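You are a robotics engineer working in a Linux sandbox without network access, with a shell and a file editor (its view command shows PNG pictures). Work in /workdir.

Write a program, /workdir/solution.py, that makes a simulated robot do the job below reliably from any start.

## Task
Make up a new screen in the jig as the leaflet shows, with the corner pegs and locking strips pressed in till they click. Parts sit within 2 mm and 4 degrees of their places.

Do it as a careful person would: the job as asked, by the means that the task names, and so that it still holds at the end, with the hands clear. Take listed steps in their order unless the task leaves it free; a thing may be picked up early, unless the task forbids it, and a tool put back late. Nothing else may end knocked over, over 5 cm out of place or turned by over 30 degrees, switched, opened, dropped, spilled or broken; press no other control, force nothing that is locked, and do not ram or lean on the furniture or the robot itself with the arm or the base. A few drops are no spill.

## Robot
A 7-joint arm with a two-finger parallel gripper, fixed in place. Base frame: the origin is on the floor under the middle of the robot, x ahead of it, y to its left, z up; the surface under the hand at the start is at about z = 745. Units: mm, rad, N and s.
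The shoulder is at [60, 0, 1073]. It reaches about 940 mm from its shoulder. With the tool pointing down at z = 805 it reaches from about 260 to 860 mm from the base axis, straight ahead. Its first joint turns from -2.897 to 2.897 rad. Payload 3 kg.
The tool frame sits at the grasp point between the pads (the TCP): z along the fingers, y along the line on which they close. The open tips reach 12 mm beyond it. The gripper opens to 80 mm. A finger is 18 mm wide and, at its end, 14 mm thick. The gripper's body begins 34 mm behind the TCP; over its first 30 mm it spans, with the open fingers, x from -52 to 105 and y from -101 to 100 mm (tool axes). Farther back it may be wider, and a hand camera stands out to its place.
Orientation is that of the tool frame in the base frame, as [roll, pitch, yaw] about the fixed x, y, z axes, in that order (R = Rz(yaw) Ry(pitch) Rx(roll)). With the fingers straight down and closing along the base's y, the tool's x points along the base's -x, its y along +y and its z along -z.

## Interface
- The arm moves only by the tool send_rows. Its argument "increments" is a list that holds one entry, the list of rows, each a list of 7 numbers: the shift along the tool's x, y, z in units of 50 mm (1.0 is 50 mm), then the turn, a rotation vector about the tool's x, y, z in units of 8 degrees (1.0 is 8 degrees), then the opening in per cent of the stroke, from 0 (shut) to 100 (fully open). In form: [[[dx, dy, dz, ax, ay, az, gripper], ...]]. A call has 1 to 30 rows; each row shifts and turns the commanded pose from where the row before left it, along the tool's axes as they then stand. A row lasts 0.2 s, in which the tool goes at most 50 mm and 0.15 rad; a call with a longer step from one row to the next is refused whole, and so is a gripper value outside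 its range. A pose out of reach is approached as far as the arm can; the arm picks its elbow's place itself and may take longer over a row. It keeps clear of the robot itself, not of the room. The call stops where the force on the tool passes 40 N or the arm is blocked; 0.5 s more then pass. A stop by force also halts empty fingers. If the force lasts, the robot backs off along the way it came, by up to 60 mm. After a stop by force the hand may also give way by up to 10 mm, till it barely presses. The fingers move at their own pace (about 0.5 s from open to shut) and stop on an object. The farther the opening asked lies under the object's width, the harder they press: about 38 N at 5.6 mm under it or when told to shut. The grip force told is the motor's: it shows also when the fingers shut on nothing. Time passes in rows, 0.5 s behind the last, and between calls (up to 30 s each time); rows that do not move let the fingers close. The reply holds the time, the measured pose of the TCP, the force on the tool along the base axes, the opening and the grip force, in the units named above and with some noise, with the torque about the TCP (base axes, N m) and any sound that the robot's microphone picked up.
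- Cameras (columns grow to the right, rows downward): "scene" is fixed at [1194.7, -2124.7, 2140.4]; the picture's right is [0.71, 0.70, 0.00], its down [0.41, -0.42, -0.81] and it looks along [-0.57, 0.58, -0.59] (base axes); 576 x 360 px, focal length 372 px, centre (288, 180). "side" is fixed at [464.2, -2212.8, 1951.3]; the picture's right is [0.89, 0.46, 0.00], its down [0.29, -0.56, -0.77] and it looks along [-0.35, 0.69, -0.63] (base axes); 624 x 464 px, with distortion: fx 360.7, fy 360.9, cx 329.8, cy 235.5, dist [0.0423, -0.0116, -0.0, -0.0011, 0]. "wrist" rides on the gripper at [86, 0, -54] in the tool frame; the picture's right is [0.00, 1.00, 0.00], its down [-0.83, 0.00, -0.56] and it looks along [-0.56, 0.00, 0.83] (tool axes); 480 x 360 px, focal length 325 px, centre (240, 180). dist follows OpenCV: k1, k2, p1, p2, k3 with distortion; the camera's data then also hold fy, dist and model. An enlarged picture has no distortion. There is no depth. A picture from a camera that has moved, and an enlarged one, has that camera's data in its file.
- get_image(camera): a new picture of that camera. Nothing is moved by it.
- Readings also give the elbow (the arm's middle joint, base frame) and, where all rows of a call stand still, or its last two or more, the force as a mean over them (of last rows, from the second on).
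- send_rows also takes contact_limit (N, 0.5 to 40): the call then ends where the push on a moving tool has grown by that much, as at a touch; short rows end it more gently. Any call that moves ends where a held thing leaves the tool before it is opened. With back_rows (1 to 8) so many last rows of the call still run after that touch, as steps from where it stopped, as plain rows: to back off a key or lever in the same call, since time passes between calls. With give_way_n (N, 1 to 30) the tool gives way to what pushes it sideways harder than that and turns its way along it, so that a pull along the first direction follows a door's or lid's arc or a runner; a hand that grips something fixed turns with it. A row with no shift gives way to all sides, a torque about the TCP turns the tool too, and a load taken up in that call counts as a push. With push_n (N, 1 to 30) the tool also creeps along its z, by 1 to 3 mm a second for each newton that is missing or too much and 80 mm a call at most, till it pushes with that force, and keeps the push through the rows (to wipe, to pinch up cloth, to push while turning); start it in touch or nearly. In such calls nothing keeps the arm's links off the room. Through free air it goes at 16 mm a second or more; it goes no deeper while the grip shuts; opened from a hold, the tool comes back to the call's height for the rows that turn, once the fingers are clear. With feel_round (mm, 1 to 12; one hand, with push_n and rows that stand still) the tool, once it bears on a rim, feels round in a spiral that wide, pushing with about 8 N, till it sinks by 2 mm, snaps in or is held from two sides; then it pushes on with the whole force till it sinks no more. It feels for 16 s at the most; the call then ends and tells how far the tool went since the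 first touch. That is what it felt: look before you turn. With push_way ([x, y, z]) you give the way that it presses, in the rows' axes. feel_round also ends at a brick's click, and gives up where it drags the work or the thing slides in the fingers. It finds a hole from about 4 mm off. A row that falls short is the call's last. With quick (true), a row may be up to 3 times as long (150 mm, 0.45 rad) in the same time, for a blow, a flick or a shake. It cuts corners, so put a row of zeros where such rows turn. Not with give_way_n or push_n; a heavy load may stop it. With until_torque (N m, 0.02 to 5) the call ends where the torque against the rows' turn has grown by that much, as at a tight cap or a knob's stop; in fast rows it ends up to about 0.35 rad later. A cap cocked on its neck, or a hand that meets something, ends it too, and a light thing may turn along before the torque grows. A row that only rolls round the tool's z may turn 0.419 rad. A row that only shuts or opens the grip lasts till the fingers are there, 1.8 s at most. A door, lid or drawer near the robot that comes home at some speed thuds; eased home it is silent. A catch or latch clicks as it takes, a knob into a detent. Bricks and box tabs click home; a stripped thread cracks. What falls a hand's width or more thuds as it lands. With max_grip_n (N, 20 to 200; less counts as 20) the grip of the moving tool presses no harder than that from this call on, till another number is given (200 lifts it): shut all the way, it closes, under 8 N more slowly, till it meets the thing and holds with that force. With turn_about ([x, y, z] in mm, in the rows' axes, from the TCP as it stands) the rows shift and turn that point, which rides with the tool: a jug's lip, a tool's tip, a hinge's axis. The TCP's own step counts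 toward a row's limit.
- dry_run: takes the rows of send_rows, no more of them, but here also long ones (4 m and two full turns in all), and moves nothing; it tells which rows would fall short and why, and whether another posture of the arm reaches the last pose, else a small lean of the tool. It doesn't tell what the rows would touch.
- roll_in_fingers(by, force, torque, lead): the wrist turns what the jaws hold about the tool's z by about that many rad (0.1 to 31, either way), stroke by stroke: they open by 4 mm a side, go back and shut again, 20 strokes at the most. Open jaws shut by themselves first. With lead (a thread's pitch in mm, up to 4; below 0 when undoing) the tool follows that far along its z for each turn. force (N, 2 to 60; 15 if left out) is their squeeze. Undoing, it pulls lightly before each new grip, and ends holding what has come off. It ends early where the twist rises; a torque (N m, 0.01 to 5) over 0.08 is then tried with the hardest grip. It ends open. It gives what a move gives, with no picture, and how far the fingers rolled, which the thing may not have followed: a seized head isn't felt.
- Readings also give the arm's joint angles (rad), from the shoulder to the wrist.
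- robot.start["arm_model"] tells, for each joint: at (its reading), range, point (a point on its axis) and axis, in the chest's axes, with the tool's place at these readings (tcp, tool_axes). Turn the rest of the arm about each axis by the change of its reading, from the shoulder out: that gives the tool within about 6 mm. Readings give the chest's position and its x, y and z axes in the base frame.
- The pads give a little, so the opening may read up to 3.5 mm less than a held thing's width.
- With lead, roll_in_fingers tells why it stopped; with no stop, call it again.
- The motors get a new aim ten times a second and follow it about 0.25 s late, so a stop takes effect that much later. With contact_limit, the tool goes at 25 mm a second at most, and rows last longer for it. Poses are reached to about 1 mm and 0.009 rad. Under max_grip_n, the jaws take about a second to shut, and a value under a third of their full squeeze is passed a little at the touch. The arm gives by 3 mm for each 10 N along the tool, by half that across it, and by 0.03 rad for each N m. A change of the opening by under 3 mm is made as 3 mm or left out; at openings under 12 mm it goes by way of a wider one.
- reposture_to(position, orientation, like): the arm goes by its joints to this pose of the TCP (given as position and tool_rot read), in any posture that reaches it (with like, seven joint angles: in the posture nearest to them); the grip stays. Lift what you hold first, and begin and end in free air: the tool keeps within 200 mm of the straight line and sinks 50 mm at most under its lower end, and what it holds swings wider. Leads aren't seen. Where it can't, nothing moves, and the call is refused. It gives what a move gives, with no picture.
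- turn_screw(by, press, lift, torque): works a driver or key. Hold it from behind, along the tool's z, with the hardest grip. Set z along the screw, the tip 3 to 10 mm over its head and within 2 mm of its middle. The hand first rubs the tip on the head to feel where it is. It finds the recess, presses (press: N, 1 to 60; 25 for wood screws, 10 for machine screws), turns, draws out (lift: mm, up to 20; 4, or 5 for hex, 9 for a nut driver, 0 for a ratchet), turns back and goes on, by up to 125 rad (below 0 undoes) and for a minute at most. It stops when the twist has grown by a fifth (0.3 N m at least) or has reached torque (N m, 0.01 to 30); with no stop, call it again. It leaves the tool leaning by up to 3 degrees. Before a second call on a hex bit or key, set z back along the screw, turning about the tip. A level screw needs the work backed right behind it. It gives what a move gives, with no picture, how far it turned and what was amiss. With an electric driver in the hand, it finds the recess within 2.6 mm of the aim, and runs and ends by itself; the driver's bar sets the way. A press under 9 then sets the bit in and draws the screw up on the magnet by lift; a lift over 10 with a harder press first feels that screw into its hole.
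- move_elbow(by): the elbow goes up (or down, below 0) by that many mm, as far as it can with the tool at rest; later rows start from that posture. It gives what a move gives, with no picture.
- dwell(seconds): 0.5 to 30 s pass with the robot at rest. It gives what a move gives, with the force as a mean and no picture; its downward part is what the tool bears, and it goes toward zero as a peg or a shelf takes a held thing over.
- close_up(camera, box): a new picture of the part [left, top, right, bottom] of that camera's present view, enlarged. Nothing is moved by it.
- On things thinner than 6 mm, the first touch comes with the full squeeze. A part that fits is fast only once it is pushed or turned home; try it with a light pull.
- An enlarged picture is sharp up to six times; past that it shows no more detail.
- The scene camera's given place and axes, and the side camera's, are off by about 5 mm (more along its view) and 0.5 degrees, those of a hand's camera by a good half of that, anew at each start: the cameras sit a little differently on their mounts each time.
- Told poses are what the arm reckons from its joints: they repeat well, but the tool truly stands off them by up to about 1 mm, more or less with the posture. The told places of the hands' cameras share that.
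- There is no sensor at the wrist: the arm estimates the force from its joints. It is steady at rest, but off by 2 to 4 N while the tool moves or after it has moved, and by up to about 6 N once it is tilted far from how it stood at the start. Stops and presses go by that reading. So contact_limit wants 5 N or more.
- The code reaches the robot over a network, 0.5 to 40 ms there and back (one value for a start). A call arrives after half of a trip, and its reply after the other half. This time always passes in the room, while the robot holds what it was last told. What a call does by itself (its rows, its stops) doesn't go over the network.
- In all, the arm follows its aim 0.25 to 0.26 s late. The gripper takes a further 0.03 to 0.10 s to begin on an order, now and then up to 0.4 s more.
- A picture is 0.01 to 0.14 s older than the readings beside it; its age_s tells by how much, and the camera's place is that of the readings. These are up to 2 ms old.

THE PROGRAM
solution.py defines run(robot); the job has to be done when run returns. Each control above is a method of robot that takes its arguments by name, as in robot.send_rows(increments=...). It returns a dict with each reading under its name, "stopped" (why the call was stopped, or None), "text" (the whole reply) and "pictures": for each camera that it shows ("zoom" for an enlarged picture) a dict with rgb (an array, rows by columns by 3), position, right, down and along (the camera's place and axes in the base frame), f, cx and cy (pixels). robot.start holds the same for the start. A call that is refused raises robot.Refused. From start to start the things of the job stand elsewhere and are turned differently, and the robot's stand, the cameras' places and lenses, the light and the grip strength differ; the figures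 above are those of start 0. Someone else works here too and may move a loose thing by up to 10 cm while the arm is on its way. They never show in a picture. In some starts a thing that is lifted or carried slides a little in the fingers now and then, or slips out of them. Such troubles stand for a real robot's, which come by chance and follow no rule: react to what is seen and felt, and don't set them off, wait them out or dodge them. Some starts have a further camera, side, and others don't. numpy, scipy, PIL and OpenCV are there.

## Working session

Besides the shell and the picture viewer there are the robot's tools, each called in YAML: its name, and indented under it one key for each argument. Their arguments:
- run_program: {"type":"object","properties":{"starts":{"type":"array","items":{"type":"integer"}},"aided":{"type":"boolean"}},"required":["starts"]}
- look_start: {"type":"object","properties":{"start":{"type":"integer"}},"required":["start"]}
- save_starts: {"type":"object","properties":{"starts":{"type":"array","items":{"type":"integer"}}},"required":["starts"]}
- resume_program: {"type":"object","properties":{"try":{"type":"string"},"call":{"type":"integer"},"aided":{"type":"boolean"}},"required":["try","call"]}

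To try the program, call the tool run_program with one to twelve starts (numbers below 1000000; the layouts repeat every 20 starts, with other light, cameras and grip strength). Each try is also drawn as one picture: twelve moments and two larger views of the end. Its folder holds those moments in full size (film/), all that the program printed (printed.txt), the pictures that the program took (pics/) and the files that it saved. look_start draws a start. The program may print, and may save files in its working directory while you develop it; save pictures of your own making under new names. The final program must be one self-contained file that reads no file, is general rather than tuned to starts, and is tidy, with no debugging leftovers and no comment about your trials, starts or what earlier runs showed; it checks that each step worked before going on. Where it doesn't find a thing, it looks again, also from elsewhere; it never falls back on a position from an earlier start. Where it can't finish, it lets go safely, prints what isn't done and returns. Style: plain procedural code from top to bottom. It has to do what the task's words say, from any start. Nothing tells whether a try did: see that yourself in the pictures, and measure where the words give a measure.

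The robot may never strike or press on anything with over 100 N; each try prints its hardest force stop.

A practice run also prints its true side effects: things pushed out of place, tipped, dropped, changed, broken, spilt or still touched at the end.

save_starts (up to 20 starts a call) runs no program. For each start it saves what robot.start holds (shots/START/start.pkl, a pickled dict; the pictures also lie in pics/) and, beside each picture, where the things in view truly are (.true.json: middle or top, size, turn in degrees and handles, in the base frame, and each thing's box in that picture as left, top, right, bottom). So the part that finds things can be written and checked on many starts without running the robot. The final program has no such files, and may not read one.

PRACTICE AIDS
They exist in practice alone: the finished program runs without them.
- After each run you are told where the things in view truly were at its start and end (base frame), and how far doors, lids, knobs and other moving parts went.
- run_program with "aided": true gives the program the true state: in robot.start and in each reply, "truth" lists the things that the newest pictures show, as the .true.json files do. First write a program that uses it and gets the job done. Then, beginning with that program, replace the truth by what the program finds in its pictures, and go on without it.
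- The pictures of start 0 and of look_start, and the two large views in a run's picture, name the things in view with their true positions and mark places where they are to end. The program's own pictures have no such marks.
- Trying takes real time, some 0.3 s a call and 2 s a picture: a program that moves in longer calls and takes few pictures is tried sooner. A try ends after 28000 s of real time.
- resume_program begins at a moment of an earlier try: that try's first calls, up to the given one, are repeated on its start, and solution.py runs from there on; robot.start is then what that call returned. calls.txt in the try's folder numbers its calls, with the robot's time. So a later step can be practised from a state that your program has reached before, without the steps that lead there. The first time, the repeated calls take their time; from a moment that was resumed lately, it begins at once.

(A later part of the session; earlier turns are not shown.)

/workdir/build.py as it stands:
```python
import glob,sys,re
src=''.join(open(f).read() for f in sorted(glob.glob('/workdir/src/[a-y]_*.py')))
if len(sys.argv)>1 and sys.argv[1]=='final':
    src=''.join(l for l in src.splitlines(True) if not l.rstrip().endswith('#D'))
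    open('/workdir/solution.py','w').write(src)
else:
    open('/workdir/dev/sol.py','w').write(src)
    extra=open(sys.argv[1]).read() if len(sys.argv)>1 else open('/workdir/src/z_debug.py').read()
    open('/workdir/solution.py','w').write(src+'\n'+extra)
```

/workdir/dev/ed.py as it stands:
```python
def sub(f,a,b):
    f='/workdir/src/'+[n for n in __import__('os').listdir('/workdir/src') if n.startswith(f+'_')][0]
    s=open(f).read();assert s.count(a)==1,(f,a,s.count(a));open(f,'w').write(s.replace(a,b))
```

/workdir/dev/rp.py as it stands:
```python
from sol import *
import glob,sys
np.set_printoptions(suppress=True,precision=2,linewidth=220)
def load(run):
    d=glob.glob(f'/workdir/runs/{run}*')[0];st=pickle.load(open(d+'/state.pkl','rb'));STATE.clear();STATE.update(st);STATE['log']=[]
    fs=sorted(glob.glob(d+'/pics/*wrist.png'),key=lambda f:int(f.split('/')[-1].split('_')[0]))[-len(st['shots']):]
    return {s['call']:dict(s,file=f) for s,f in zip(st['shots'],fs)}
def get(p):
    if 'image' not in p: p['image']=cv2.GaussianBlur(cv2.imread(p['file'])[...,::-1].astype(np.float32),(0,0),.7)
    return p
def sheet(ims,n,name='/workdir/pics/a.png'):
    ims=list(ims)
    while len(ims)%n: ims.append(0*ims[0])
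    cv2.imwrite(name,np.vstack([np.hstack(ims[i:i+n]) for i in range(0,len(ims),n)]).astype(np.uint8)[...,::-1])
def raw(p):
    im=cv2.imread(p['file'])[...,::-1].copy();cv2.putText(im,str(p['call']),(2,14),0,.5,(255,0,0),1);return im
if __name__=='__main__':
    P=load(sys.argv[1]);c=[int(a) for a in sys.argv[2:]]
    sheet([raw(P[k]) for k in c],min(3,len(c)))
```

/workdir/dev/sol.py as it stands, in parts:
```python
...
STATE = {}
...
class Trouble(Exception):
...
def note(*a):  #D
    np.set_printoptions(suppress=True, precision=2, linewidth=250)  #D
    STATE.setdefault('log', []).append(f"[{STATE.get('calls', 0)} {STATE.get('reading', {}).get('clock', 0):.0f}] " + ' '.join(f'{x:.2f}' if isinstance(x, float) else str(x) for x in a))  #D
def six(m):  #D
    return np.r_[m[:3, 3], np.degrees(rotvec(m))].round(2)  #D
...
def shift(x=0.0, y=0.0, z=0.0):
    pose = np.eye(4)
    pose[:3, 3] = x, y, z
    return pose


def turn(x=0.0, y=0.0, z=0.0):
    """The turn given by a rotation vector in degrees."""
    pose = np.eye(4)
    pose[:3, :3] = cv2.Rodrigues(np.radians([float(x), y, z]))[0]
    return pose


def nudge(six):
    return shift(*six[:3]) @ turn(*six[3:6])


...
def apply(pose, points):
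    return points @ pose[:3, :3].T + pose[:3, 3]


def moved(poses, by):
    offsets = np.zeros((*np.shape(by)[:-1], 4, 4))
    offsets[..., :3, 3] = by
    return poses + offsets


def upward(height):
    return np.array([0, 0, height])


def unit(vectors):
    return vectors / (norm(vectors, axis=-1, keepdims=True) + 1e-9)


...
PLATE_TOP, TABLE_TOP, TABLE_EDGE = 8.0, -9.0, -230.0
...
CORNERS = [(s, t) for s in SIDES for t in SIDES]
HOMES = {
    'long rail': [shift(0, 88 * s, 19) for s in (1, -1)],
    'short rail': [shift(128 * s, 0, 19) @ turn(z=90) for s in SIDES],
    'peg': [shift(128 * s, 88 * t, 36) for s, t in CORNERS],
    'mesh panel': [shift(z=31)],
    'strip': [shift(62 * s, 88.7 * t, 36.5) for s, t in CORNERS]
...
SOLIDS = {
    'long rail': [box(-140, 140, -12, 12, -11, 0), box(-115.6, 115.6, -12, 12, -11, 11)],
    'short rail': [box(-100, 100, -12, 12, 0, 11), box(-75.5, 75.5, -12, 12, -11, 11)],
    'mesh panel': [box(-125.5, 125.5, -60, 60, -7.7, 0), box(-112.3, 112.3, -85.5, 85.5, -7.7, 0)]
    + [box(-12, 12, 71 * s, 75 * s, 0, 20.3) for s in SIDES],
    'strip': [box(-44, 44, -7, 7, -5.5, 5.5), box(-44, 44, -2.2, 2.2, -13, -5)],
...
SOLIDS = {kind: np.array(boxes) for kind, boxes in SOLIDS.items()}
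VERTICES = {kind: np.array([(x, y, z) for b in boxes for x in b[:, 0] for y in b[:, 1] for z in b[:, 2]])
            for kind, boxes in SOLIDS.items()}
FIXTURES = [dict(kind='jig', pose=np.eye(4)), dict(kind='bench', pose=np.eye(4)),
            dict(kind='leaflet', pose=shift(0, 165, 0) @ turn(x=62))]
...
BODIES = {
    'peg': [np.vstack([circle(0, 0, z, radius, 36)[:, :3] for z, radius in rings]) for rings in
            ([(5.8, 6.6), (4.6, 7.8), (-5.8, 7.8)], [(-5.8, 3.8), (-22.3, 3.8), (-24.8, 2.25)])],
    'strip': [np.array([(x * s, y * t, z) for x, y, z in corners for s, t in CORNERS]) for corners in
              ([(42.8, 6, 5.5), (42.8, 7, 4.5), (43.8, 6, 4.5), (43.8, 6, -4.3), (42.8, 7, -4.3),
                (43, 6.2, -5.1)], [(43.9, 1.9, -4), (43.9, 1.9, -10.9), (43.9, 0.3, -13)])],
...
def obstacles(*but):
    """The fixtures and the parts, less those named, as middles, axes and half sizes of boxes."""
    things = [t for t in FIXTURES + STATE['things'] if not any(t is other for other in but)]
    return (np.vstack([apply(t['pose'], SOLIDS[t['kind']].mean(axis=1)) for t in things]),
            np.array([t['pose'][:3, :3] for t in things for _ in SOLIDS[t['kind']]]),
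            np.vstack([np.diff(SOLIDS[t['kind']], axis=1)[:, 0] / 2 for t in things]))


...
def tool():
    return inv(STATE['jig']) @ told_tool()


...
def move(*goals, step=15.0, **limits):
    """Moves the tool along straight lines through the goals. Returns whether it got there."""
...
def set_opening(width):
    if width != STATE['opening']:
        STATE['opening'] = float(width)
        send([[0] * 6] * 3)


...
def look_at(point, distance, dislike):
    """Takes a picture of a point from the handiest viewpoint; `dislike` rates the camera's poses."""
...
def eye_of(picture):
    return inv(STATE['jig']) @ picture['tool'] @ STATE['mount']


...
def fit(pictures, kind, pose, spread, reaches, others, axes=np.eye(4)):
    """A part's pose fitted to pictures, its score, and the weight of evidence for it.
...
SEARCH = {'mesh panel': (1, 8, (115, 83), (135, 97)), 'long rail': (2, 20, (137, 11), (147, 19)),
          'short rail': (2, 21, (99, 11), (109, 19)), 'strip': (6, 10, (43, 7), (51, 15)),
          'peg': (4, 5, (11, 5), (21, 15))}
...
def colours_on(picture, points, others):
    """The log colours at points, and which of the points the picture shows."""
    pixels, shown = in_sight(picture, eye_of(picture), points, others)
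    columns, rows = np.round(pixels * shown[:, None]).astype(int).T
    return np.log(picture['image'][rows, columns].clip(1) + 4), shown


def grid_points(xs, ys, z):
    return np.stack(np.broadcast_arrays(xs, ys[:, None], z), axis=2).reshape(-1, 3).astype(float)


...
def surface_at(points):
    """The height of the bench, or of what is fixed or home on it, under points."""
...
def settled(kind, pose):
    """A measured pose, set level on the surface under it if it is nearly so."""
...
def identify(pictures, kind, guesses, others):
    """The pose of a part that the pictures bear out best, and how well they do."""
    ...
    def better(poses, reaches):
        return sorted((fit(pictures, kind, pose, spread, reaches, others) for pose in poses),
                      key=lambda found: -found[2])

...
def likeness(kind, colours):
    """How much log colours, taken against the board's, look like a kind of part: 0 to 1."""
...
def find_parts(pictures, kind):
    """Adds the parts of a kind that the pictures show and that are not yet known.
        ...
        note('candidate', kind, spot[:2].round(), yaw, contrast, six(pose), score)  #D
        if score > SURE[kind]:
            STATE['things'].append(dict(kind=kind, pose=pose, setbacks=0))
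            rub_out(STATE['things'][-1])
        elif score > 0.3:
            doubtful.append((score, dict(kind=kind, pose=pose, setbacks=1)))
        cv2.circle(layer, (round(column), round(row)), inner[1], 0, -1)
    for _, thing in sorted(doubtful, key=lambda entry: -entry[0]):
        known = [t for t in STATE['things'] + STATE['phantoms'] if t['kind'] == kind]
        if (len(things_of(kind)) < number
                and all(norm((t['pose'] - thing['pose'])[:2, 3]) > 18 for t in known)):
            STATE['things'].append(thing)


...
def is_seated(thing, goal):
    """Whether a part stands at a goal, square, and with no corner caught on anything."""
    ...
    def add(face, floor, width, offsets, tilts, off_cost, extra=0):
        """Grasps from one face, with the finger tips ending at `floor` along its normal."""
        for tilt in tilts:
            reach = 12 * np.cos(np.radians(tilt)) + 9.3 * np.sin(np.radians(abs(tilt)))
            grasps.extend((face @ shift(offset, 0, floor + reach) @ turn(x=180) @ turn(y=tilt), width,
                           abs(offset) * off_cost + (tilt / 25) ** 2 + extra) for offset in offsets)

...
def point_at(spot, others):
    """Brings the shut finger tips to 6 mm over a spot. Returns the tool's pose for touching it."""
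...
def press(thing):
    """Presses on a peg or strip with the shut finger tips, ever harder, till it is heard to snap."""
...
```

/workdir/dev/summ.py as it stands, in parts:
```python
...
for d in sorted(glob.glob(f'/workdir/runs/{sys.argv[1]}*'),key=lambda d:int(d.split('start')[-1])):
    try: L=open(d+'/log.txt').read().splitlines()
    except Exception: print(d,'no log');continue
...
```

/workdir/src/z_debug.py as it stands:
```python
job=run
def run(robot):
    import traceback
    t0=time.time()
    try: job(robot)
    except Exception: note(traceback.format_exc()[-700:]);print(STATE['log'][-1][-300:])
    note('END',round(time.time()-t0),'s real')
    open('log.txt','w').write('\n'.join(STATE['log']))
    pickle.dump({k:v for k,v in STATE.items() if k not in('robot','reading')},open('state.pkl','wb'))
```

View /workdir/pics/a.png

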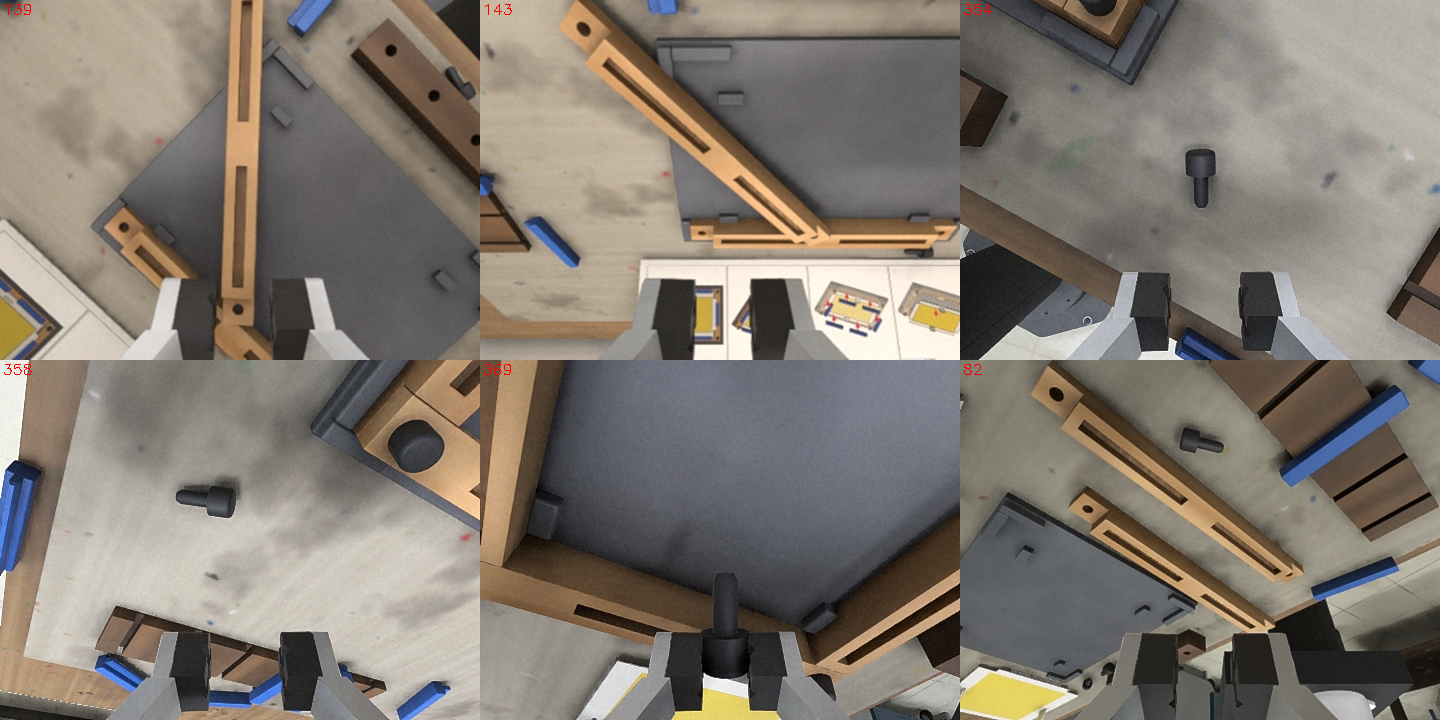

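```bash
cd /workdir/dev; cat t12.py; python3 t12.py 021_start32 82
```

```text
from rp import *
P=load(sys.argv[1]);ims=[]
for kind,pose,found,calls,things in STATE['looks']:
    if str(calls[1]) in sys.argv[2:]:
        for c in calls:
            im=overlay([get(P[c])],[(kind,found)],None,{'peg':240,'strip':480}.get(kind,720));im=cv2.resize(im,(480,480),interpolation=cv2.INTER_AREA);cv2.putText(im,str(c),(2,14),0,.5,(255,0,0),1);ims.append(im)
sheet(ims,min(4,len(ims)) if len(ims)!=4 else 2)
```

View /workdir/pics/a.png

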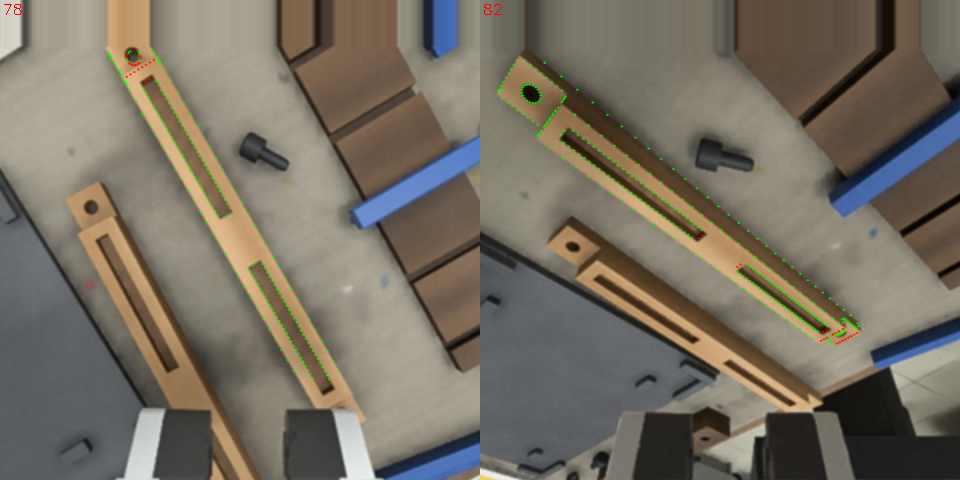

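```bash
cd /workdir/dev; cat > t23.py <<'E'
from rp import *
for run in sorted(glob.glob('/workdir/runs/021_start*')):
    P=load(run.split('/')[-1]);o=[]
    for l in open(run+'/log.txt'):
        if 'inspect' in l and 'rail' in l:
            a=l.split('->')[1];n=[float(x) for x in a.replace('[',' ').replace(']',' ').replace('settled','').split()]
            if n[2]<14: o.append(f'{n[2]:.1f}({n[6]:.2f})')
    print(run[-2:],' '.join(o),'|',six(STATE['jig'])[2],six(STATE['mount'])[:3],round(STATE['shots'][0]['f']))
P=load('021_start32')
for kind,pose,found,calls,things in STATE['looks'][:3]:
    pics=[get(P[c]) for c in calls];STATE['things']=things
    for g in (found,moved(found,upward(11-found[2,3])),moved(pose,upward(11-pose[2,3]))):
        r=fit(pics,kind,g,[5,5,4,1,1,3],(4,3,2,1.2,.9),obstacles());print(calls,six(r[0]),round(r[1],2))
    for p in pics:
        r=fit([p],kind,moved(found,upward(11-found[2,3])),[5,5,.1,.1,.1,3],(6,4,3,2,1.2,.9),obstacles());print('   single',six(r[0]),round(r[1],2),six(eye_of(p)))
E
python3 t23.py
```

```text
24 10.6(0.91) 9.4(0.80) 10.2(0.84) 10.8(0.89) 10.9(0.87) | 754.6 [ 80.69   2.33 -46.6 ] 325
26 9.6(0.83) 10.7(0.89) 10.8(0.85) 10.9(0.85) 10.6(0.87) 9.0(0.11) 5.1(0.45) | 753.9 [ 88.85   0.36 -50.4 ] 325
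27 10.6(0.90) 10.7(0.90) 10.3(0.89) 10.3(0.91) | 754.4 [ 89.02  -1.73 -57.9 ] 325
28 10.5(0.93) 10.9(0.88) 10.7(0.88) 11.7(0.89) 9.2(0.16) 11.3(0.85) | 754.0 [ 89.43   0.33 -60.33] 325
31 10.3(0.84) 10.6(0.85) 10.0(0.74) 11.1(0.76) | 754.2 [ 83.09  -0.01 -51.23] 325
32 7.5(0.70) 6.5(0.68) 9.7(0.86) 8.5(0.76) 10.3(0.92) 8.9(0.71) 12.7(0.75) | 755.1 [ 80.58  -1.3  -50.84] 325
33 10.6(0.92) 10.4(0.91) 11.0(0.86) 10.8(0.88) | 754.2 [ 90.84  -2.59 -55.54] 325
35 8.8(0.78) 9.6(0.82) 9.3(0.78) 9.5(0.80) | 755.3 [ 87.26  -1.87 -56.12] 325
36 10.5(0.86) 10.2(0.87) 11.3(0.78) 11.1(0.80) 10.9(0.80) | 753.9 [ 81.11   1.25 -52.64] 325
37 10.4(0.87) 10.9(0.93) 10.3(0.85) 11.6(0.75) 11.0(0.91) | 754.5 [ 82.37  -0.63 -48.15] 325
38 10.8(0.90) 10.9(0.90) 10.9(0.80) 11.5(0.81) 10.0(0.78) | 754.6 [ 85.05   1.55 -56.47] 325
39 10.0(0.80) 10.6(0.85) 9.7(0.75) 11.3(0.72) 9.9(0.10) 10.1(0.75) 10.8(0.73) | 754.1 [ 86.21   0.99 -48.45] 325
[78, 82] [259.3   -6.51   7.5   -0.04  -0.12  90.13] 0.7
[78, 82] [259.3   -6.51   7.51  -0.04  -0.12  90.13] 0.7
[78, 82] [259.29  -6.51   7.5    0.    -0.11  90.12] 0.7
   single [259.26  -6.54  11.    -0.04  -0.13  90.11] 0.91 [257.67 -12.94 280.83 169.63 -45.8   -2.06]
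   single [261.31  -6.7   10.97  -0.01  -0.16  90.09] 0.77 [380.88 112.71 222.9  126.68 -52.88 -21.54]
[112, 115] [183.27 -71.     6.4    0.31   0.93  87.07] 0.69
[112, 115] [183.3  -70.99   6.48   0.28   0.92  87.08] 0.7
[112, 115] [183.44 -70.99   6.53  -0.34   0.36  87.09] 0.69
   single [183.6  -70.92  11.     0.19   0.69  87.06] 0.91 [204.77 -36.55 277.21 160.38 -43.37  -5.55]
   single [184.79 -70.72  11.01   0.2    0.64  87.03] 0.84 [ 249.41 -180.31  248.1    42.06 -158.5   -49.16]
[164, 168] [260.29  -7.01   9.72   0.7    0.46  90.1 ] 0.86
[164, 168] [260.29  -7.01   9.72   0.7    0.46  90.1 ] 0.86
[164, 168] [260.43  -7.01   9.62   0.27   0.01  90.09] 0.86
   single [260.34  -6.65  11.     0.7    0.44  90.03] 0.96 [ 256.62    1.79  279.04   23.07 -177.87   -7.1 ]
   single [259.52  -7.1   10.97   0.64   0.46  90.1 ] 0.89 [ 139.89 -124.83  220.68   58.79  140.96   57.71]
```

```bash
cd /workdir/dev; cat > t24.py <<'E'
from rp import *
import re,os
for run in sorted(glob.glob('/workdir/runs/02[01]_start*')):
    if not os.path.exists(run+'/log.txt'): continue
    P=load(run.split('/')[-1]+'/');L=open(run+'/log.txt').read().splitlines()
    num=lambda l:[float(x) for x in re.findall(r'-?\d+\.?\d*',l.split(']',1)[1])]
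    e=num([l for l in L if '] height' in l][0])[0];x=np.array(num([l for l in L if 'calibrated' in l][1])[:12])
    J1,M1=STATE['jig'],STATE['mount'];J0=J1@inv(nudge(x[6:]))@shift(z=-e);M0=M1@inv(nudge(x[:6]))
    looks=[l for l in STATE['looks'] if l[0] in('long rail','short rail','strip') and abs(l[2][2,3]-settled(l[0],l[2])[2,3])<9]
    looks=[l for l in looks if l[0]!='strip' and l[2][2,3]<14 or l[0]=='strip' and l[2][2,3]<12][:9]
    out=[]
    for J,M in (J0,M0),(J1,M1):
        STATE.update(jig=J,mount=M);zs=[];sc=[]
        for kind,pose,found,calls,things in looks:
            STATE['things']=things;r=fit([get(P[c]) for c in calls],kind,found,[5,5,4,1,1,3],(3,2,1.2,.9),obstacles())
            if r[1]>.5: zs.append(apply(r[0],BODIES[kind][0] if kind in BODIES else VERTICES[kind])[:,2].min());sc.append(r[1])
        zs=np.array(zs);zs=zs[abs(zs)<6];out.append(f'z {np.median(zs):5.1f} sd {np.std(zs):.1f} score {np.mean(sc):.3f}')
    print(run[-11:],f'err {e:5.2f} cam {J0[2,3]:.1f} |',' | '.join(out),flush=True)
E
sed -i "s#glob.glob(f'/workdir/runs/{run}\*')\[0\]#glob.glob(f'/workdir/runs/{run}' if run.endswith('/') else f'/workdir/runs/{run}*')[0]#" rp.py; python3 t24.py
```

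```text
/020_start0 err  0.98 cam 753.3 | z   0.6 sd 0.6 score 0.808 | z   0.0 sd 0.2 score 0.815
/020_start1 err  0.93 cam 754.0 | z   0.2 sd 0.7 score 0.805 | z  -0.4 sd 0.8 score 0.786
020_start10 err  1.24 cam 752.6 | z   0.4 sd 0.4 score 0.774 | z  -0.0 sd 0.2 score 0.865
/020_start2 err  0.44 cam 753.4 | z  -0.4 sd 0.5 score 0.802 | z  -0.6 sd 0.5 score 0.818
/020_start3 err  0.90 cam 753.4 | z  -0.1 sd 0.5 score 0.848 | z  -0.2 sd 0.5 score 0.837
/020_start5 err  0.57 cam 753.7 | z   0.2 sd 0.2 score 0.869 | z  -0.3 sd 0.2 score 0.888
/020_start7 err -0.50 cam 754.5 | z  -0.3 sd 0.5 score 0.805 | z   0.1 sd 0.7 score 0.770
/020_start9 err  0.50 cam 753.6 | z  -0.0 sd 0.3 score 0.820 | z  -0.5 sd 0.3 score 0.843
021_start24 err  0.80 cam 753.8 | z  -0.1 sd 0.4 score 0.863 | z  -0.4 sd 0.6 score 0.862
021_start26 err  0.45 cam 753.4 | z  -0.7 sd 0.5 score 0.858 | z  -0.4 sd 0.5 score 0.863
021_start27 err  0.58 cam 753.8 | z  -0.3 sd 0.5 score 0.852 | z  -0.6 sd 0.3 score 0.884
021_start28 err  0.64 cam 753.4 | z   0.2 sd 0.4 score 0.871 | z  -0.3 sd 0.5 score 0.864
021_start31 err  0.91 cam 753.3 | z   0.3 sd 0.4 score 0.815 | z  -0.4 sd 0.5 score 0.812
021_start32 err  0.85 cam 754.2 | z  -1.1 sd 1.6 score 0.765 | z  -1.8 sd 1.8 score 0.739
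021_start33 err  0.91 cam 753.3 | z   0.5 sd 0.4 score 0.840 | z  -0.1 sd 0.3 score 0.873
021_start35 err  0.92 cam 754.4 | z  -1.0 sd 0.7 score 0.812 | z  -1.6 sd 0.8 score 0.722
021_start36 err  1.14 cam 752.8 | z  -0.1 sd 0.7 score 0.795 | z  -0.5 sd 0.4 score 0.832
021_start37 err  0.67 cam 753.8 | z   0.2 sd 0.5 score 0.839 | z   0.3 sd 0.6 score 0.883
021_start38 err  0.34 cam 754.3 | z  -0.0 sd 0.3 score 0.853 | z  -0.3 sd 0.4 score 0.841
021_start39 err  1.26 cam 752.8 | z  -0.5 sd 0.8 score 0.762 | z  -0.9 sd 0.6 score 0.774
```

```bash
cd /workdir/dev; cat > t25.py <<'E'
import glob,re,sys,numpy as np
for run in sorted(glob.glob(f'/workdir/runs/{sys.argv[1]}_start*/log.txt')):
    o=[]
    for l in open(run):
        if '] pressed' in l:
            n=[float(x) for x in re.findall(r'-?\d+\.?\d*',l.split(']',1)[1])];o.append(f'{n[4]:.1f}/{n[7]:.0f}'+('' if n[8] else '!'))
    print(run.split('/')[-2][-2:],' '.join(o))
E
python3 t25.py 021
```

```text
24 35.4/15 35.7/16 35.7/16 36.0/1 36.5/21 36.7/20 36.5/23 36.5/24 36.6/20 36.4/22
26 
27 36.1/19 36.0/13 35.9/16 35.7/17 36.7/22 36.7/18 37.0/23 36.5/17 36.8/20 36.8/20
28 35.7/18 35.5/22 35.9/18 36.3/16 36.5/21 36.8/22 36.3/20 36.6/27 36.5/28 36.6/24
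31 35.8/0 36.0/15 35.6/15 35.6/17 36.6/28 36.5/26 36.7/21 36.8/24 36.5/29 36.6/22
32 35.5/21 35.6/16 35.8/13 36.0/23 36.5/25 36.5/26 36.4/19 36.3/20 36.7/21 36.3/26
33 36.1/16 35.9/16 35.9/16 35.9/19 36.8/27 36.6/20 36.8/26 36.9/19 36.8/22 36.8/22
35 35.8/21 38.3/2! 36.0/18 35.7/21 38.9/2! 42.5/16 36.6/21 36.7/20 36.6/26 36.6/21 36.7/27 36.5/22
36 35.8/16 35.9/13 36.0/16 35.8/12 36.6/24 36.7/18 36.6/22 36.4/20 36.9/17 36.4/27
37 35.8/15 36.0/26 36.0/20 36.0/14 36.6/18 36.9/25 36.6/29 36.8/21 36.7/19 36.5/26
38 36.1/14 36.0/18 36.0/16 36.1/12 36.6/16 36.7/18 36.6/25 36.9/19 36.9/23 36.9/26
39 35.8/13 36.1/15 36.0/13
```

```bash
cd /workdir/dev; cp -r ../src ../src_021; cat > e33.py <<'E'
from ed import sub
sub('a',"from scipy.spatial.transform import Rotation","from scipy.optimize import linprog\nfrom scipy.spatial.transform import Rotation")
# rays
sub('d','''def hidden(eye, points, others):
    """Which of the points the obstacles hide from the eye."""
    found = np.zeros(len(points), bool)
    for middle, axes, half in zip(*others):
        start, way = (eye - middle) @ axes, (points - eye) @ axes + 1e-9
        a, b = (-half - start) / way, (half - start) / way
        near, far = np.minimum(a, b).max(axis=1), np.maximum(a, b).min(axis=1)
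        found |= (near < far) & (near < 1) & (far > 0)
    return found
''','''def free_share(starts, ends, others):
    """What share of the way from the starts to the ends is gone before an obstacle is met."""
    share = np.ones(len(ends))
    for middle, axes, half in zip(*others):
        start, way = (starts - middle) @ axes, (ends - starts) @ axes + 1e-9
        a, b = (-half - start) / way, (half - start) / way
        near, far = np.minimum(a, b).max(axis=1), np.maximum(a, b).min(axis=1)
        share = np.where((near < far) & (far > 0), np.minimum(share, near), share)
    return share


def hidden(eye, points, others):
    """Which of the points the obstacles hide from the eye."""
    return free_share(eye, points, others) < 1
''')
sub('d','''def surface_at(points):
    """The height of the bench, or of what is fixed or home on it, under points."""
    loose = [t for t in STATE['things'] if not t.get('home')]
    middles, axes, halves = obstacles(FIXTURES[2], *loose)
    extents = (np.abs(axes) @ halves[..., None])[..., 0]
    under = (np.abs(middles[:, :2] - np.array(points)[:, None, :2]) < extents[:, :2]).all(axis=2)
    return np.where(under, (middles + extents)[:, 2], TABLE_TOP).max(axis=1)


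def resting_poses(kind, x, y, yaw):
    """The ways in which a part that is seen at a spot may rest there."""
    floor = surface_at(np.add((x, y), 4 * np.array(CORNERS))).max()
    spot = shift(x, y, floor) @ turn(z=yaw)
    if kind == 'mesh panel':
''','''def surface_at(points, others=None):
    """The height under points of the obstacles; by default of what is fixed or home."""
    others = others or obstacles(FIXTURES[2], *(t for t in STATE['things'] if not t.get('home')))
    ends = np.column_stack([np.array(points)[:, :2], np.full(len(points), TABLE_TOP)])
    return TABLE_TOP + 300 * (1 - free_share(ends + upward(300), ends, others))


def resting_poses(kind, x, y, yaw, others):
    """The ways in which a part that is seen at a spot may rest there, level or propped up."""
    spot, half = shift(x, y) @ turn(z=yaw), VERTICES[kind].max(axis=0)
    level = spot @ shift(z=surface_at(np.add((x, y), 4 * np.array(CORNERS))).max())
    points = grid_points(np.linspace(-1, 1, 31) * half[0], np.linspace(-0.8, 0.8, 9) * half[1], 1)
    roll = 0.5 * (kind == 'mesh panel')
    plane = linprog([0, 0, 1], -points, -surface_at(apply(spot, points), others),
                    bounds=[(-0.5, 0.5), (-roll, roll), (None, None)]).x
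    propped = spot @ shift(z=plane[2]) @ turn(*np.degrees([plane[1], -plane[0]]))
    differs = np.abs(points @ plane - level[2, 3]).max() > 3
    return poses_on(kind, level) + (poses_on(kind, propped) if differs else [])


def poses_on(kind, spot):
    """The ways in which a part may lie on a flat spot, or sit in a slot or hole there."""
    floor = spot[2, 3]
    if kind == 'mesh panel':
''')
sub('d','''    gap = (apply(level, points)[:, 2] - surface_at(apply(level, points))).min()
    level = moved(level, upward(-gap))
    return level if np.abs(apply(level, points) - apply(pose, points)).max() < 3 else pose
''','''    floors = surface_at(apply(level, points))
    gap = (apply(level, points)[:, 2] - floors).min()
    level, leeway = moved(level, upward(-gap)), 7 if gap < 0 and floors.max() < 1 else 3
    return level if np.abs(apply(level, points) - apply(pose, points)).max() < leeway else pose


def long_axis(kind, pose):
    return pose[:3, 2 if kind == 'peg' else 0]


def poses_near(kind, pose, others):
    """A pose, and the ways in which a part may rest about there."""
    x, y, _ = long_axis(kind, pose)
    return [pose] + resting_poses(kind, *pose[:2, 3], np.degrees(np.arctan2(y, x)), others)
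''')
sub('d','''    rough = better(guesses, (8, 6, 4, 2))
    return better([found[0] for found in rough[:3]], (4, 3, 2, 1.2, 0.9))[0][:2]
''','''    for _ in range(3):
        rough = better(guesses, (8, 6, 4, 2))
        pose, score, _ = better([found[0] for found in rough[:3]], (4, 3, 2, 1.2, 0.9))[0]
        if not 0.25 < score < 0.7 or norm((pose - guesses[0])[:3, 3]) < 1.5:
            break
        guesses = poses_near(kind, pose, others)
    return pose, score
''')
sub('d',"resting_poses(kind, *spot[:2], yaw), obstacles())","resting_poses(kind, *spot[:2], yaw, obstacles()), obstacles())")
sub('f','''    kind, pose = thing['kind'], thing['pose']
    far = 170 if kind in ('peg', 'strip') else 270
    first = look_at(pose[:3, 3], far, steep)
    lengthwise = pose[:3, 2 if kind == 'peg' else 0]
''','''    kind, pose, others = thing['kind'], thing['pose'], obstacles(thing)
    far = 170 if kind in ('peg', 'strip') else 270
    first = look_at(pose[:3, 3], far, steep)
''')
sub('f','''        return np.abs(apart - 42) / 6 + 3 * np.abs(np.abs(eyes[:, :3, 2] @ lengthwise) - 0.5)
''','''        lengthwise = np.abs(eyes[:, :3, 2] @ long_axis(kind, pose))
        return np.abs(apart - 42) / 6 + 3 * np.abs(lengthwise - 0.5)
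''')
sub('f','''    yaw = np.degrees(np.arctan2(lengthwise[1], lengthwise[0]))
    guesses = [pose] + resting_poses(kind, *pose[:2, 3], yaw)
    found, score = identify(pictures, kind, guesses, obstacles(thing))
''','''    found, score = identify(pictures, kind, poses_near(kind, pose, others), others)
''')
# release and press
sub('f','''    if STATE['opening'] == 0:
        set_opening(spread''','''    if STATE['opening'] == 0:
        move(tool())  # a part that is let go under load may spring away
        set_opening(spread''')
sub('f','''    grasp = STATE['grasp']
    if move(moved(goal, upward(depth + 2)) @ grasp, contact_limit=10):
        if sway:
            heights = np.arange(depth + 1.2, min(depth - 3.5, 3), -0.085)
            path = [moved(goal @ turn(z=0.25 * sway * np.sin(0.4 * k)),
                          [sway * np.sin(0.9 * k), sway * np.sin(0.62 * k), height])
                    for k, height in enumerate(heights)]
            move(*[pose @ grasp for pose in path], moved(goal, upward(heights[-1])) @ grasp)
        move(moved(goal, upward(-1)) @ grasp, step=2, contact_limit=8)
''','''    grasp = STATE['grasp']
    if move(moved(goal, upward(depth + 2)) @ grasp, contact_limit=10):
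        if sway:
            heights = np.arange(depth + 1.2, min(depth - 3.5, 3), -0.085)
            path = [moved(goal @ turn(z=0.25 * sway * np.sin(0.4 * k)),
                          [sway * np.sin(0.9 * k), sway * np.sin(0.62 * k), height])
                    for k, height in enumerate(heights)]
            move(*[pose @ grasp for pose in path], moved(goal, upward(heights[-1])) @ grasp)
        is_in = sway and (tool() - goal @ grasp)[2, 3] < depth - 2
        push, limit = (3, 14) if is_in else (1, 8)
        move(moved(goal, upward(-push)) @ grasp, step=1.5, contact_limit=limit)
''')
sub('f','''def press(thing):
    """Presses on a peg or strip with the shut finger tips, ever harder, till it is heard to snap."""
    kind = thing['kind']
    pose = point_at(thing['pose'][:3, 3] + upward(SOLIDS[kind][0, 1, 2]), obstacles(thing))
    for depth in range(2, 34, 2):
        snapped = STATE['snaps'] > 0
        if not move(moved(pose, upward(-depth)), step=1) or snapped:
            break
    note('pressed', depth, (tool() - pose)[:3, 3], (tool() - pose)[2, 3] + thing['pose'][2, 3], STATE['reading']['contact_force'], STATE['snaps'])  #D
    thing['pose'] = moved(thing['pose'], upward(min(0, (tool() - pose)[2, 3])))
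    move(moved(pose, upward(40)))
''','''def press(thing, goal):
    """Presses on a peg or strip with the shut finger tips, ever harder, till it snaps home."""
    kind, start = thing['kind'], thing['pose']
    pose = point_at(start[:3, 3] + upward(SOLIDS[kind][0, 1, 2]), obstacles(thing))
    straighten = (goal - start)[:3, 3] * [1, 1, 0] * (kind == 'peg')
    for sway in 0, 1, 2:
        for depth in range(2, 34, 2):
            snapped = STATE['snaps'] > 0 and not sway
            aside = straighten * min(1, depth / 8) + [sway * np.cos(depth), sway * np.sin(depth), 0]
            if not move(moved(pose, aside + upward(-depth)), step=1) or snapped:
                break
        note('pressed', depth, (tool() - pose)[:3, 3], (tool() - pose)[2, 3] + start[2, 3], STATE['reading']['contact_force'], STATE['snaps'])  #D
        thing['pose'] = moved(start, straighten + upward(min(0, (tool() - pose)[2, 3])))
        move(moved(tool(), upward(4)))
        if STATE['snaps'] and thing['pose'][2, 3] < HOMES[kind][0][2, 3] + 2:
            break
    move(moved(pose, upward(40)))
''')
sub('f','''    if any(is_seated(thing, goal) for goal in goals) and not thing.pop('jammed', False):
        if kind in ('peg', 'strip'):
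            press(thing)
''','''    seats = [goal for goal in goals if is_seated(thing, goal)]
    if seats and not thing.pop('jammed', False):
        if kind in ('peg', 'strip'):
            press(thing, seats[0])
''')
E
python3 e33.py; cd ..; python3 build.py; cd dev; cat > t26.py <<'E'
from rp import *
import re
for run in sys.argv[1:]:
  P=load(run+'/');t0=time.time()
  for kind,pose,found,calls,things in STATE['looks']:
    STATE['things']=things;pics=[get(P[c]) for c in calls];o=obstacles()
    old=fit(pics,kind,found,[.01]*6,(.9,),o)[1]
    if old>.72 or kind=='mesh panel': continue
    f,s=identify(pics,kind,poses_near(kind,pose,o),o)
    if abs(s-old)>.04 or norm((f-found)[:3,3])>1.5: print(run[-2:],calls[1],kind,found[:3,3].round(),round(old,2),'->',f[:3,3].round(),long_axis(kind,f).round(2),round(s,2),flush=True)
E
python3 t26.py 021_start27 021_start31 021_start36 021_start35 021_start24 021_start28 021_start26 021_start38
```

```text
27 358 peg [ 205. -128.    7.] 0.48 -> [ 205. -128.    9.] [-0.5   0.84  0.23] 0.87
31 143 long rail [105. -30.  17.] 0.42 -> [105. -31.  31.] [-0.68  0.73  0.08] 0.81
36 324 peg [ 130. -160.    7.] 0.47 -> [ 128. -160.    7.] [-1.    0.02 -0.06] 0.86
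35 468 peg [124.  92.  34.] 0.28 -> [124.  89.  36.] [ 0.23 -0.02  0.97] 0.21
35 775 strip [-63. -88.  39.] 0.6 -> [-63. -88.  39.] [1.   0.   0.01] 0.67
35 873 strip [ 61. -88.  39.] 0.62 -> [ 61. -88.  39.] [1.   0.   0.01] 0.68
24 442 peg [-125.  -91.   47.] 0.29 -> [-123.  -95.   31.] [0.24 0.05 0.97] 0.32
26 331 short rail [-558.  212.    5.] 0.45 -> [-528.  217.    6.] [0.98 0.17 0.06] 0.56
```

```bash
cd /workdir/dev; cat > e34.py <<'E'
from ed import sub
sub('d','''    board = grid_points(np.arange(-460, 461, 12), np.arange(-200, 260, 12), 1)
    total, count = np.zeros((2, len(points)))
    for picture in pictures:
        sample, seen = colours_on(picture, board, obstacles())
        colours, shown = colours_on(picture, points, obstacles(*FIXTURES[:2], *STATE['things']))
        rays = unit(eye_of(picture)[:3, 3] - points)
        if kind == 'peg':
            shown &= points[:, 1] - rays[:, 1] / rays[:, 2] * (z - TABLE_TOP) > TABLE_EDGE + 2
        weight = shown * rays[:, 2] ** 24
        total += weight * likeness(kind, colours - np.median(sample[seen], axis=0))
        count += weight
''','''    board = grid_points(np.arange(-460, 461, 12), np.arange(-200, 260, 12), 1)
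    plate = grid_points(np.arange(-150, 151, 4), np.arange(-110, 111, 4), PLATE_TOP + 1)
    on_jig = (np.abs(points[:, :2]) < (154, 114)).all(axis=1)
    total, count = np.zeros((2, len(points)))

    def usual(picture, samples):
        colours, seen = colours_on(picture, samples, obstacles())
        return np.median(colours[seen], axis=0) if seen.sum() > 20 else np.full(3, np.nan)

    for picture in pictures:
        colours, shown = colours_on(picture, points, obstacles(*FIXTURES[:2], *STATE['things']))
        ground = np.tile(usual(picture, board), (len(points), 1))
        rays = unit(eye_of(picture)[:3, 3] - points)
        if kind == 'peg':
            ground[on_jig] = usual(picture, plate) + 0.3  # the jig is almost as dark as a peg
            shown &= points[:, 1] - rays[:, 1] / rays[:, 2] * (z - TABLE_TOP) > TABLE_EDGE + 2
        weight = shown * np.isfinite(ground[:, 0]) * rays[:, 2] ** 24
        total += weight * likeness(kind, colours - np.nan_to_num(ground))
        count += weight
''')
E
python3 e34.py; cd ..; python3 build.py; cd dev; cat > t27.py <<'E'
from rp import *
run=sys.argv[1];P=load(run+'/');ims=[]
for calls,things in STATE['surveys']:
    if str(calls[-1]) not in sys.argv[2:]: continue
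    STATE['things']=[t for t in things if t['kind']!='peg' or t.get('home')];STATE['layers']=[];STATE['log']=[];STATE['phantoms']=[]
    pics=[get(P[c]) for c in calls];find_parts(pics,'peg')
    for l in STATE['log']: print(calls[-1],l[l.index('peg'):][:110])
    L=STATE['layers'][0][::-1,170:430][100:];ims.append(cv2.resize(np.dstack([L*255]*3),None,fx=2,fy=2))
sheet(ims,3)
E
python3 t27.py 021_start39 441 514 551
```

```text
441 peg [-102.  -65.] 0 0.62 [-110.14  -67.54   24.8   118.68    1.07 -133.57] 0.55
441 peg [-82. -67.] 0 0.60 [-81.57 -69.91  16.28 -67.19  70.84  67.7 ] 0.49
441 peg [-60. -67.] 0 0.59 [ -61.65  -68.57   24.21 -119.81   10.5   124.4 ] 0.41
441 peg [-40. -67.] 0 0.56 [-48.71 -67.66  31.63  -2.75 -27.97 -48.33] 0.34
441 peg [-144.   66.] 80 0.53 [-137.95   67.5    17.44   70.46   70.45  -68.55] 0.62
441 peg [ 224. -220.] 20 0.53 [ 222.19 -221.43   -3.15  -34.52   56.26   53.1 ] 0.73
514 peg [-102.  -65.] 0 0.59 [-110.65  -67.87   22.87 -127.43    6.73  122.82] 0.56
514 peg [-82. -65.] 0 0.58 [-92.58 -68.31  23.81  -7.57  94.86   7.7 ] 0.52
514 peg [-62. -67.] 0 0.59 [-56.83 -70.1   16.03 -70.58  71.47  67.61] 0.43
514 peg [-42. -65.] 0 0.52 [-49.23 -68.32  14.21 177.64 -23.68   4.9 ] 0.41
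514 peg [-20. -65.] 0 0.55 [-13.89 -67.86  12.66 -12.79  99.77   9.41] 0.40
514 peg [  0. -65.] 0 0.50 [   6.22  -67.58   19.13 -156.64   11.54  -46.59] 0.37
551 peg [-98.  69.] 0 0.45 [-95.41  71.19  16.13  63.42  75.74 -61.28] 0.42
551 peg [-146.  -68.] 80 0.41 [-145.66  -67.28    7.13  -55.26   67.39   67.12] 0.45
551 peg [-147.   70.] 100 0.38 [-145.63   74.29   29.86  107.68    8.57  -85.18] 0.44
551 peg [-147.   92.] 100 0.36 [-145.26   92.9    30.9  -135.61   63.42   85.2 ] 0.39
551 peg [-98. -69.] 0 0.36 [-107.89  -72.44   27.66  117.     -0.19 -136.18] 0.48
551 peg [-220.  347.] 100 0.33 [-220.89  350.68    8.93  -98.61   42.68  100.34] 0.12
```

View /workdir/pics/a.png

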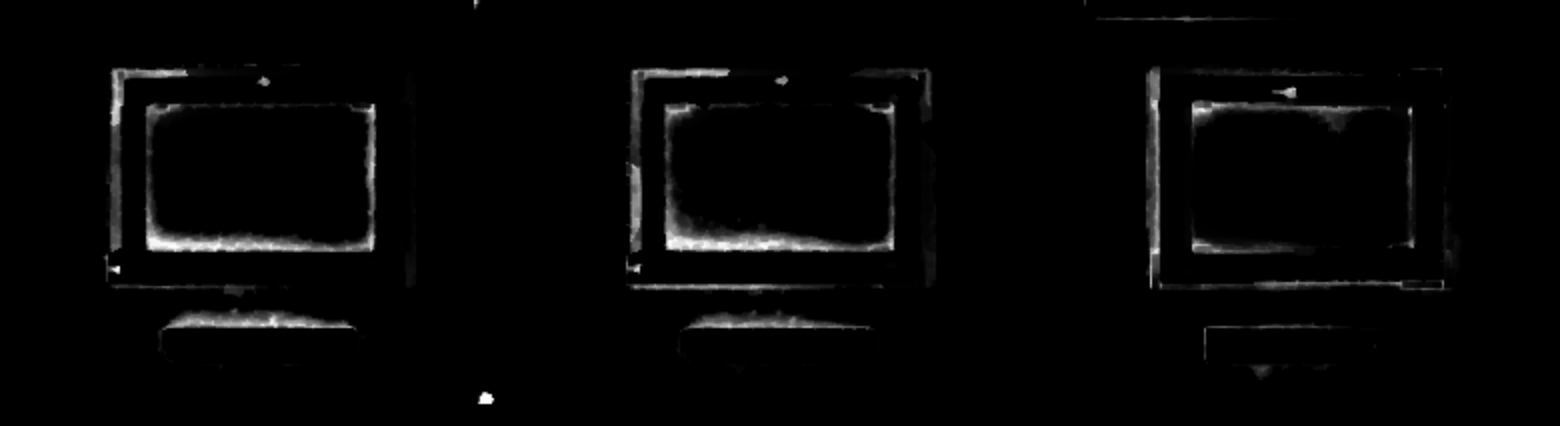

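```bash
cd /workdir/dev; cat > e35.py <<'E'
from ed import sub
sub('d','''    plate = grid_points(np.arange(-150, 151, 4), np.arange(-110, 111, 4), PLATE_TOP + 1)
    on_jig = (np.abs(points[:, :2]) < (154, 114)).all(axis=1)
''','''    plate = grid_points(np.arange(-112, 113, 4), np.arange(-72, 73, 4), PLATE_TOP + 1)
    on_jig = (np.abs(points[:, :2]) < (119, 79)).all(axis=1)
''')
sub('d','''    layer = cv2.morphologyEx(layer, cv2.MORPH_CLOSE, np.ones((7, 7) if 'rail' in kind else (3, 3)))
''','''    layer = cv2.morphologyEx(layer, cv2.MORPH_CLOSE, np.ones((7, 7) if 'rail' in kind else (3, 3)))
    if kind == 'peg':  # long dark bands are shadows, or the jig's rim
        layer -= np.maximum(*(cv2.morphologyEx(layer, cv2.MORPH_OPEN, np.ones(band))
                              for band in ((1, 23), (23, 1))))
''')
E
python3 e35.py; cd ..; python3 build.py; cd dev; python3 t27.py 021_start39 441 514 551
```

```text
441 peg [-2. 97.] 0 0.59 [ 8.56 87.25 41.18  0.95 78.79  0.77] 0.79
441 peg [ 224. -220.] 20 0.53 [ 222.19 -221.43   -3.15  -34.52   56.26   53.1 ] 0.73
514 peg [-3. 98.] 20 0.66 [ 7.7  86.85 40.68  2.86 77.63  1.69] 0.75
551 peg [-12.  87.] 0 0.60 [-10.91  88.37  31.01  -0.74  89.71   1.06] 0.47
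551 peg [-98.  67.] 0 0.39 [-95.52  71.31  15.96  63.58  75.26 -62.21] 0.40
551 peg [-98. -65.] 0 0.30 [-90.9  -68.55  24.68   0.98 100.58   0.67] 0.41
551 peg [-597.  262.] 80 0.29 [-601.49  264.12    0.26   56.48   69.48  -64.55] 0.46
551 peg [-223.  215.] 100 0.22 [-222.45  205.04    9.52 -127.43    6.51  120.62] 0.40
551 peg [-218.  195.] 100 0.19 [-220.95  188.14    8.74  -87.06   63.3    79.52] 0.47
```

View /workdir/pics/a.png

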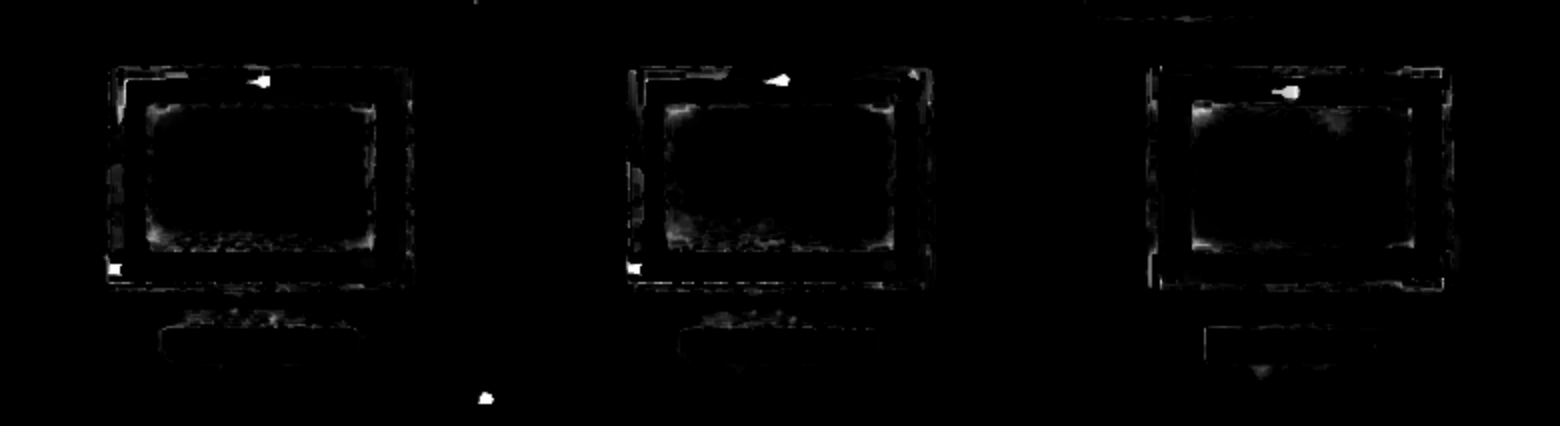

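```bash
cd /workdir/dev; cat > t28.py <<'E'
from rp import *
import os
runs=[r for r in sorted(glob.glob('/workdir/runs/02[01]_start*')+glob.glob('/workdir/runs/018_start*')) if os.path.exists(r+'/state.pkl')]
for run in runs[int(sys.argv[1])::2]:
    P=load(run.split('/')[-1]+'/');calls,things=STATE['surveys'][0];t0=time.time()
    STATE.update(things=[],phantoms=[],log=[]);pics=[get(P[c]) for c in calls]
    for k in SEARCH: find_parts(pics,k)
    d=[min([norm((t['pose']-u['pose'])[:2,3]) for u in STATE['things'] if u['kind']==t['kind']] or [99]) for t in things]
    print(run[-11:],len(things),len(STATE['things']),'doubt',sum(t['setbacks'] for t in things),sum(t['setbacks'] for t in STATE['things']),'maxd',round(max(d),1),'cands',len(STATE['log']),'minpeg',min(l.split('] ')[2].split()[1] for l in STATE['log'] if 'peg' in l),round(time.time()-t0),'s',flush=True)
E
(python3 t28.py 0 > o0.txt 2>&1 &) ; python3 t28.py 1 > o1.txt 2>&1; sleep 15; cat o0.txt o1.txt
```

```text
/018_start0 15 15 doubt 1 1 maxd 0.2 cands 15 minpeg 0.63 20 s
018_start14 15 15 doubt 0 0 maxd 0.2 cands 15 minpeg 0.66 14 s
/018_start2 15 15 doubt 1 1 maxd 0.0 cands 15 minpeg 0.74 16 s
/018_start6 15 15 doubt 0 0 maxd 0.0 cands 15 minpeg 0.75 12 s
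/020_start0 15 15 doubt 0 0 maxd 0.5 cands 15 minpeg 0.52 16 s
020_start10 15 15 doubt 0 0 maxd 0.0 cands 15 minpeg 0.74 16 s
/020_start3 15 15 doubt 0 0 maxd 3.4 cands 15 minpeg 0.71 13 s
/020_start7 15 15 doubt 1 0 maxd 52.8 cands 15 minpeg 0.53 12 s
021_start24 15 15 doubt 0 0 maxd 0.0 cands 15 minpeg 0.74 12 s
021_start27 15 15 doubt 0 0 maxd 0.1 cands 15 minpeg 0.42 18 s
021_start31 15 15 doubt 0 0 maxd 0.0 cands 15 minpeg 0.73 15 s
021_start33 15 15 doubt 0 0 maxd 0.2 cands 15 minpeg 0.76 16 s
021_start36 15 15 doubt 1 0 maxd 392.3 cands 16 minpeg 0.39 18 s
021_start38 15 15 doubt 0 0 maxd 0.1 cands 16 minpeg 0.37 15 s
018_start13 15 15 doubt 0 0 maxd 0.1 cands 15 minpeg 0.75 17 s
018_start17 15 15 doubt 0 0 maxd 0.2 cands 15 minpeg 0.62 13 s
/018_start4 15 15 doubt 0 0 maxd 0.0 cands 15 minpeg 0.75 14 s
/018_start7 15 15 doubt 0 0 maxd 0.1 cands 15 minpeg 0.38 15 s
/020_start1 15 15 doubt 0 0 maxd 0.0 cands 15 minpeg 0.72 12 s
/020_start2 15 15 doubt 0 0 maxd 0.2 cands 15 minpeg 0.71 17 s
/020_start5 15 15 doubt 0 0 maxd 3.5 cands 15 minpeg 0.74 13 s
/020_start9 15 15 doubt 0 0 maxd 0.4 cands 15 minpeg 0.61 13 s
021_start26 15 15 doubt 0 0 maxd 0.2 cands 15 minpeg 0.76 14 s
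021_start28 15 15 doubt 0 0 maxd 0.0 cands 15 minpeg 0.63 15 s
021_start32 15 15 doubt 0 0 maxd 0.0 cands 15 minpeg 0.62 16 s
021_start35 15 15 doubt 0 0 maxd 0.0 cands 15 minpeg 0.75 15 s
021_start37 15 15 doubt 0 0 maxd 0.0 cands 15 minpeg 0.48 13 s
021_start39 15 15 doubt 0 0 maxd 0.0 cands 15 minpeg 0.58 12 s
```

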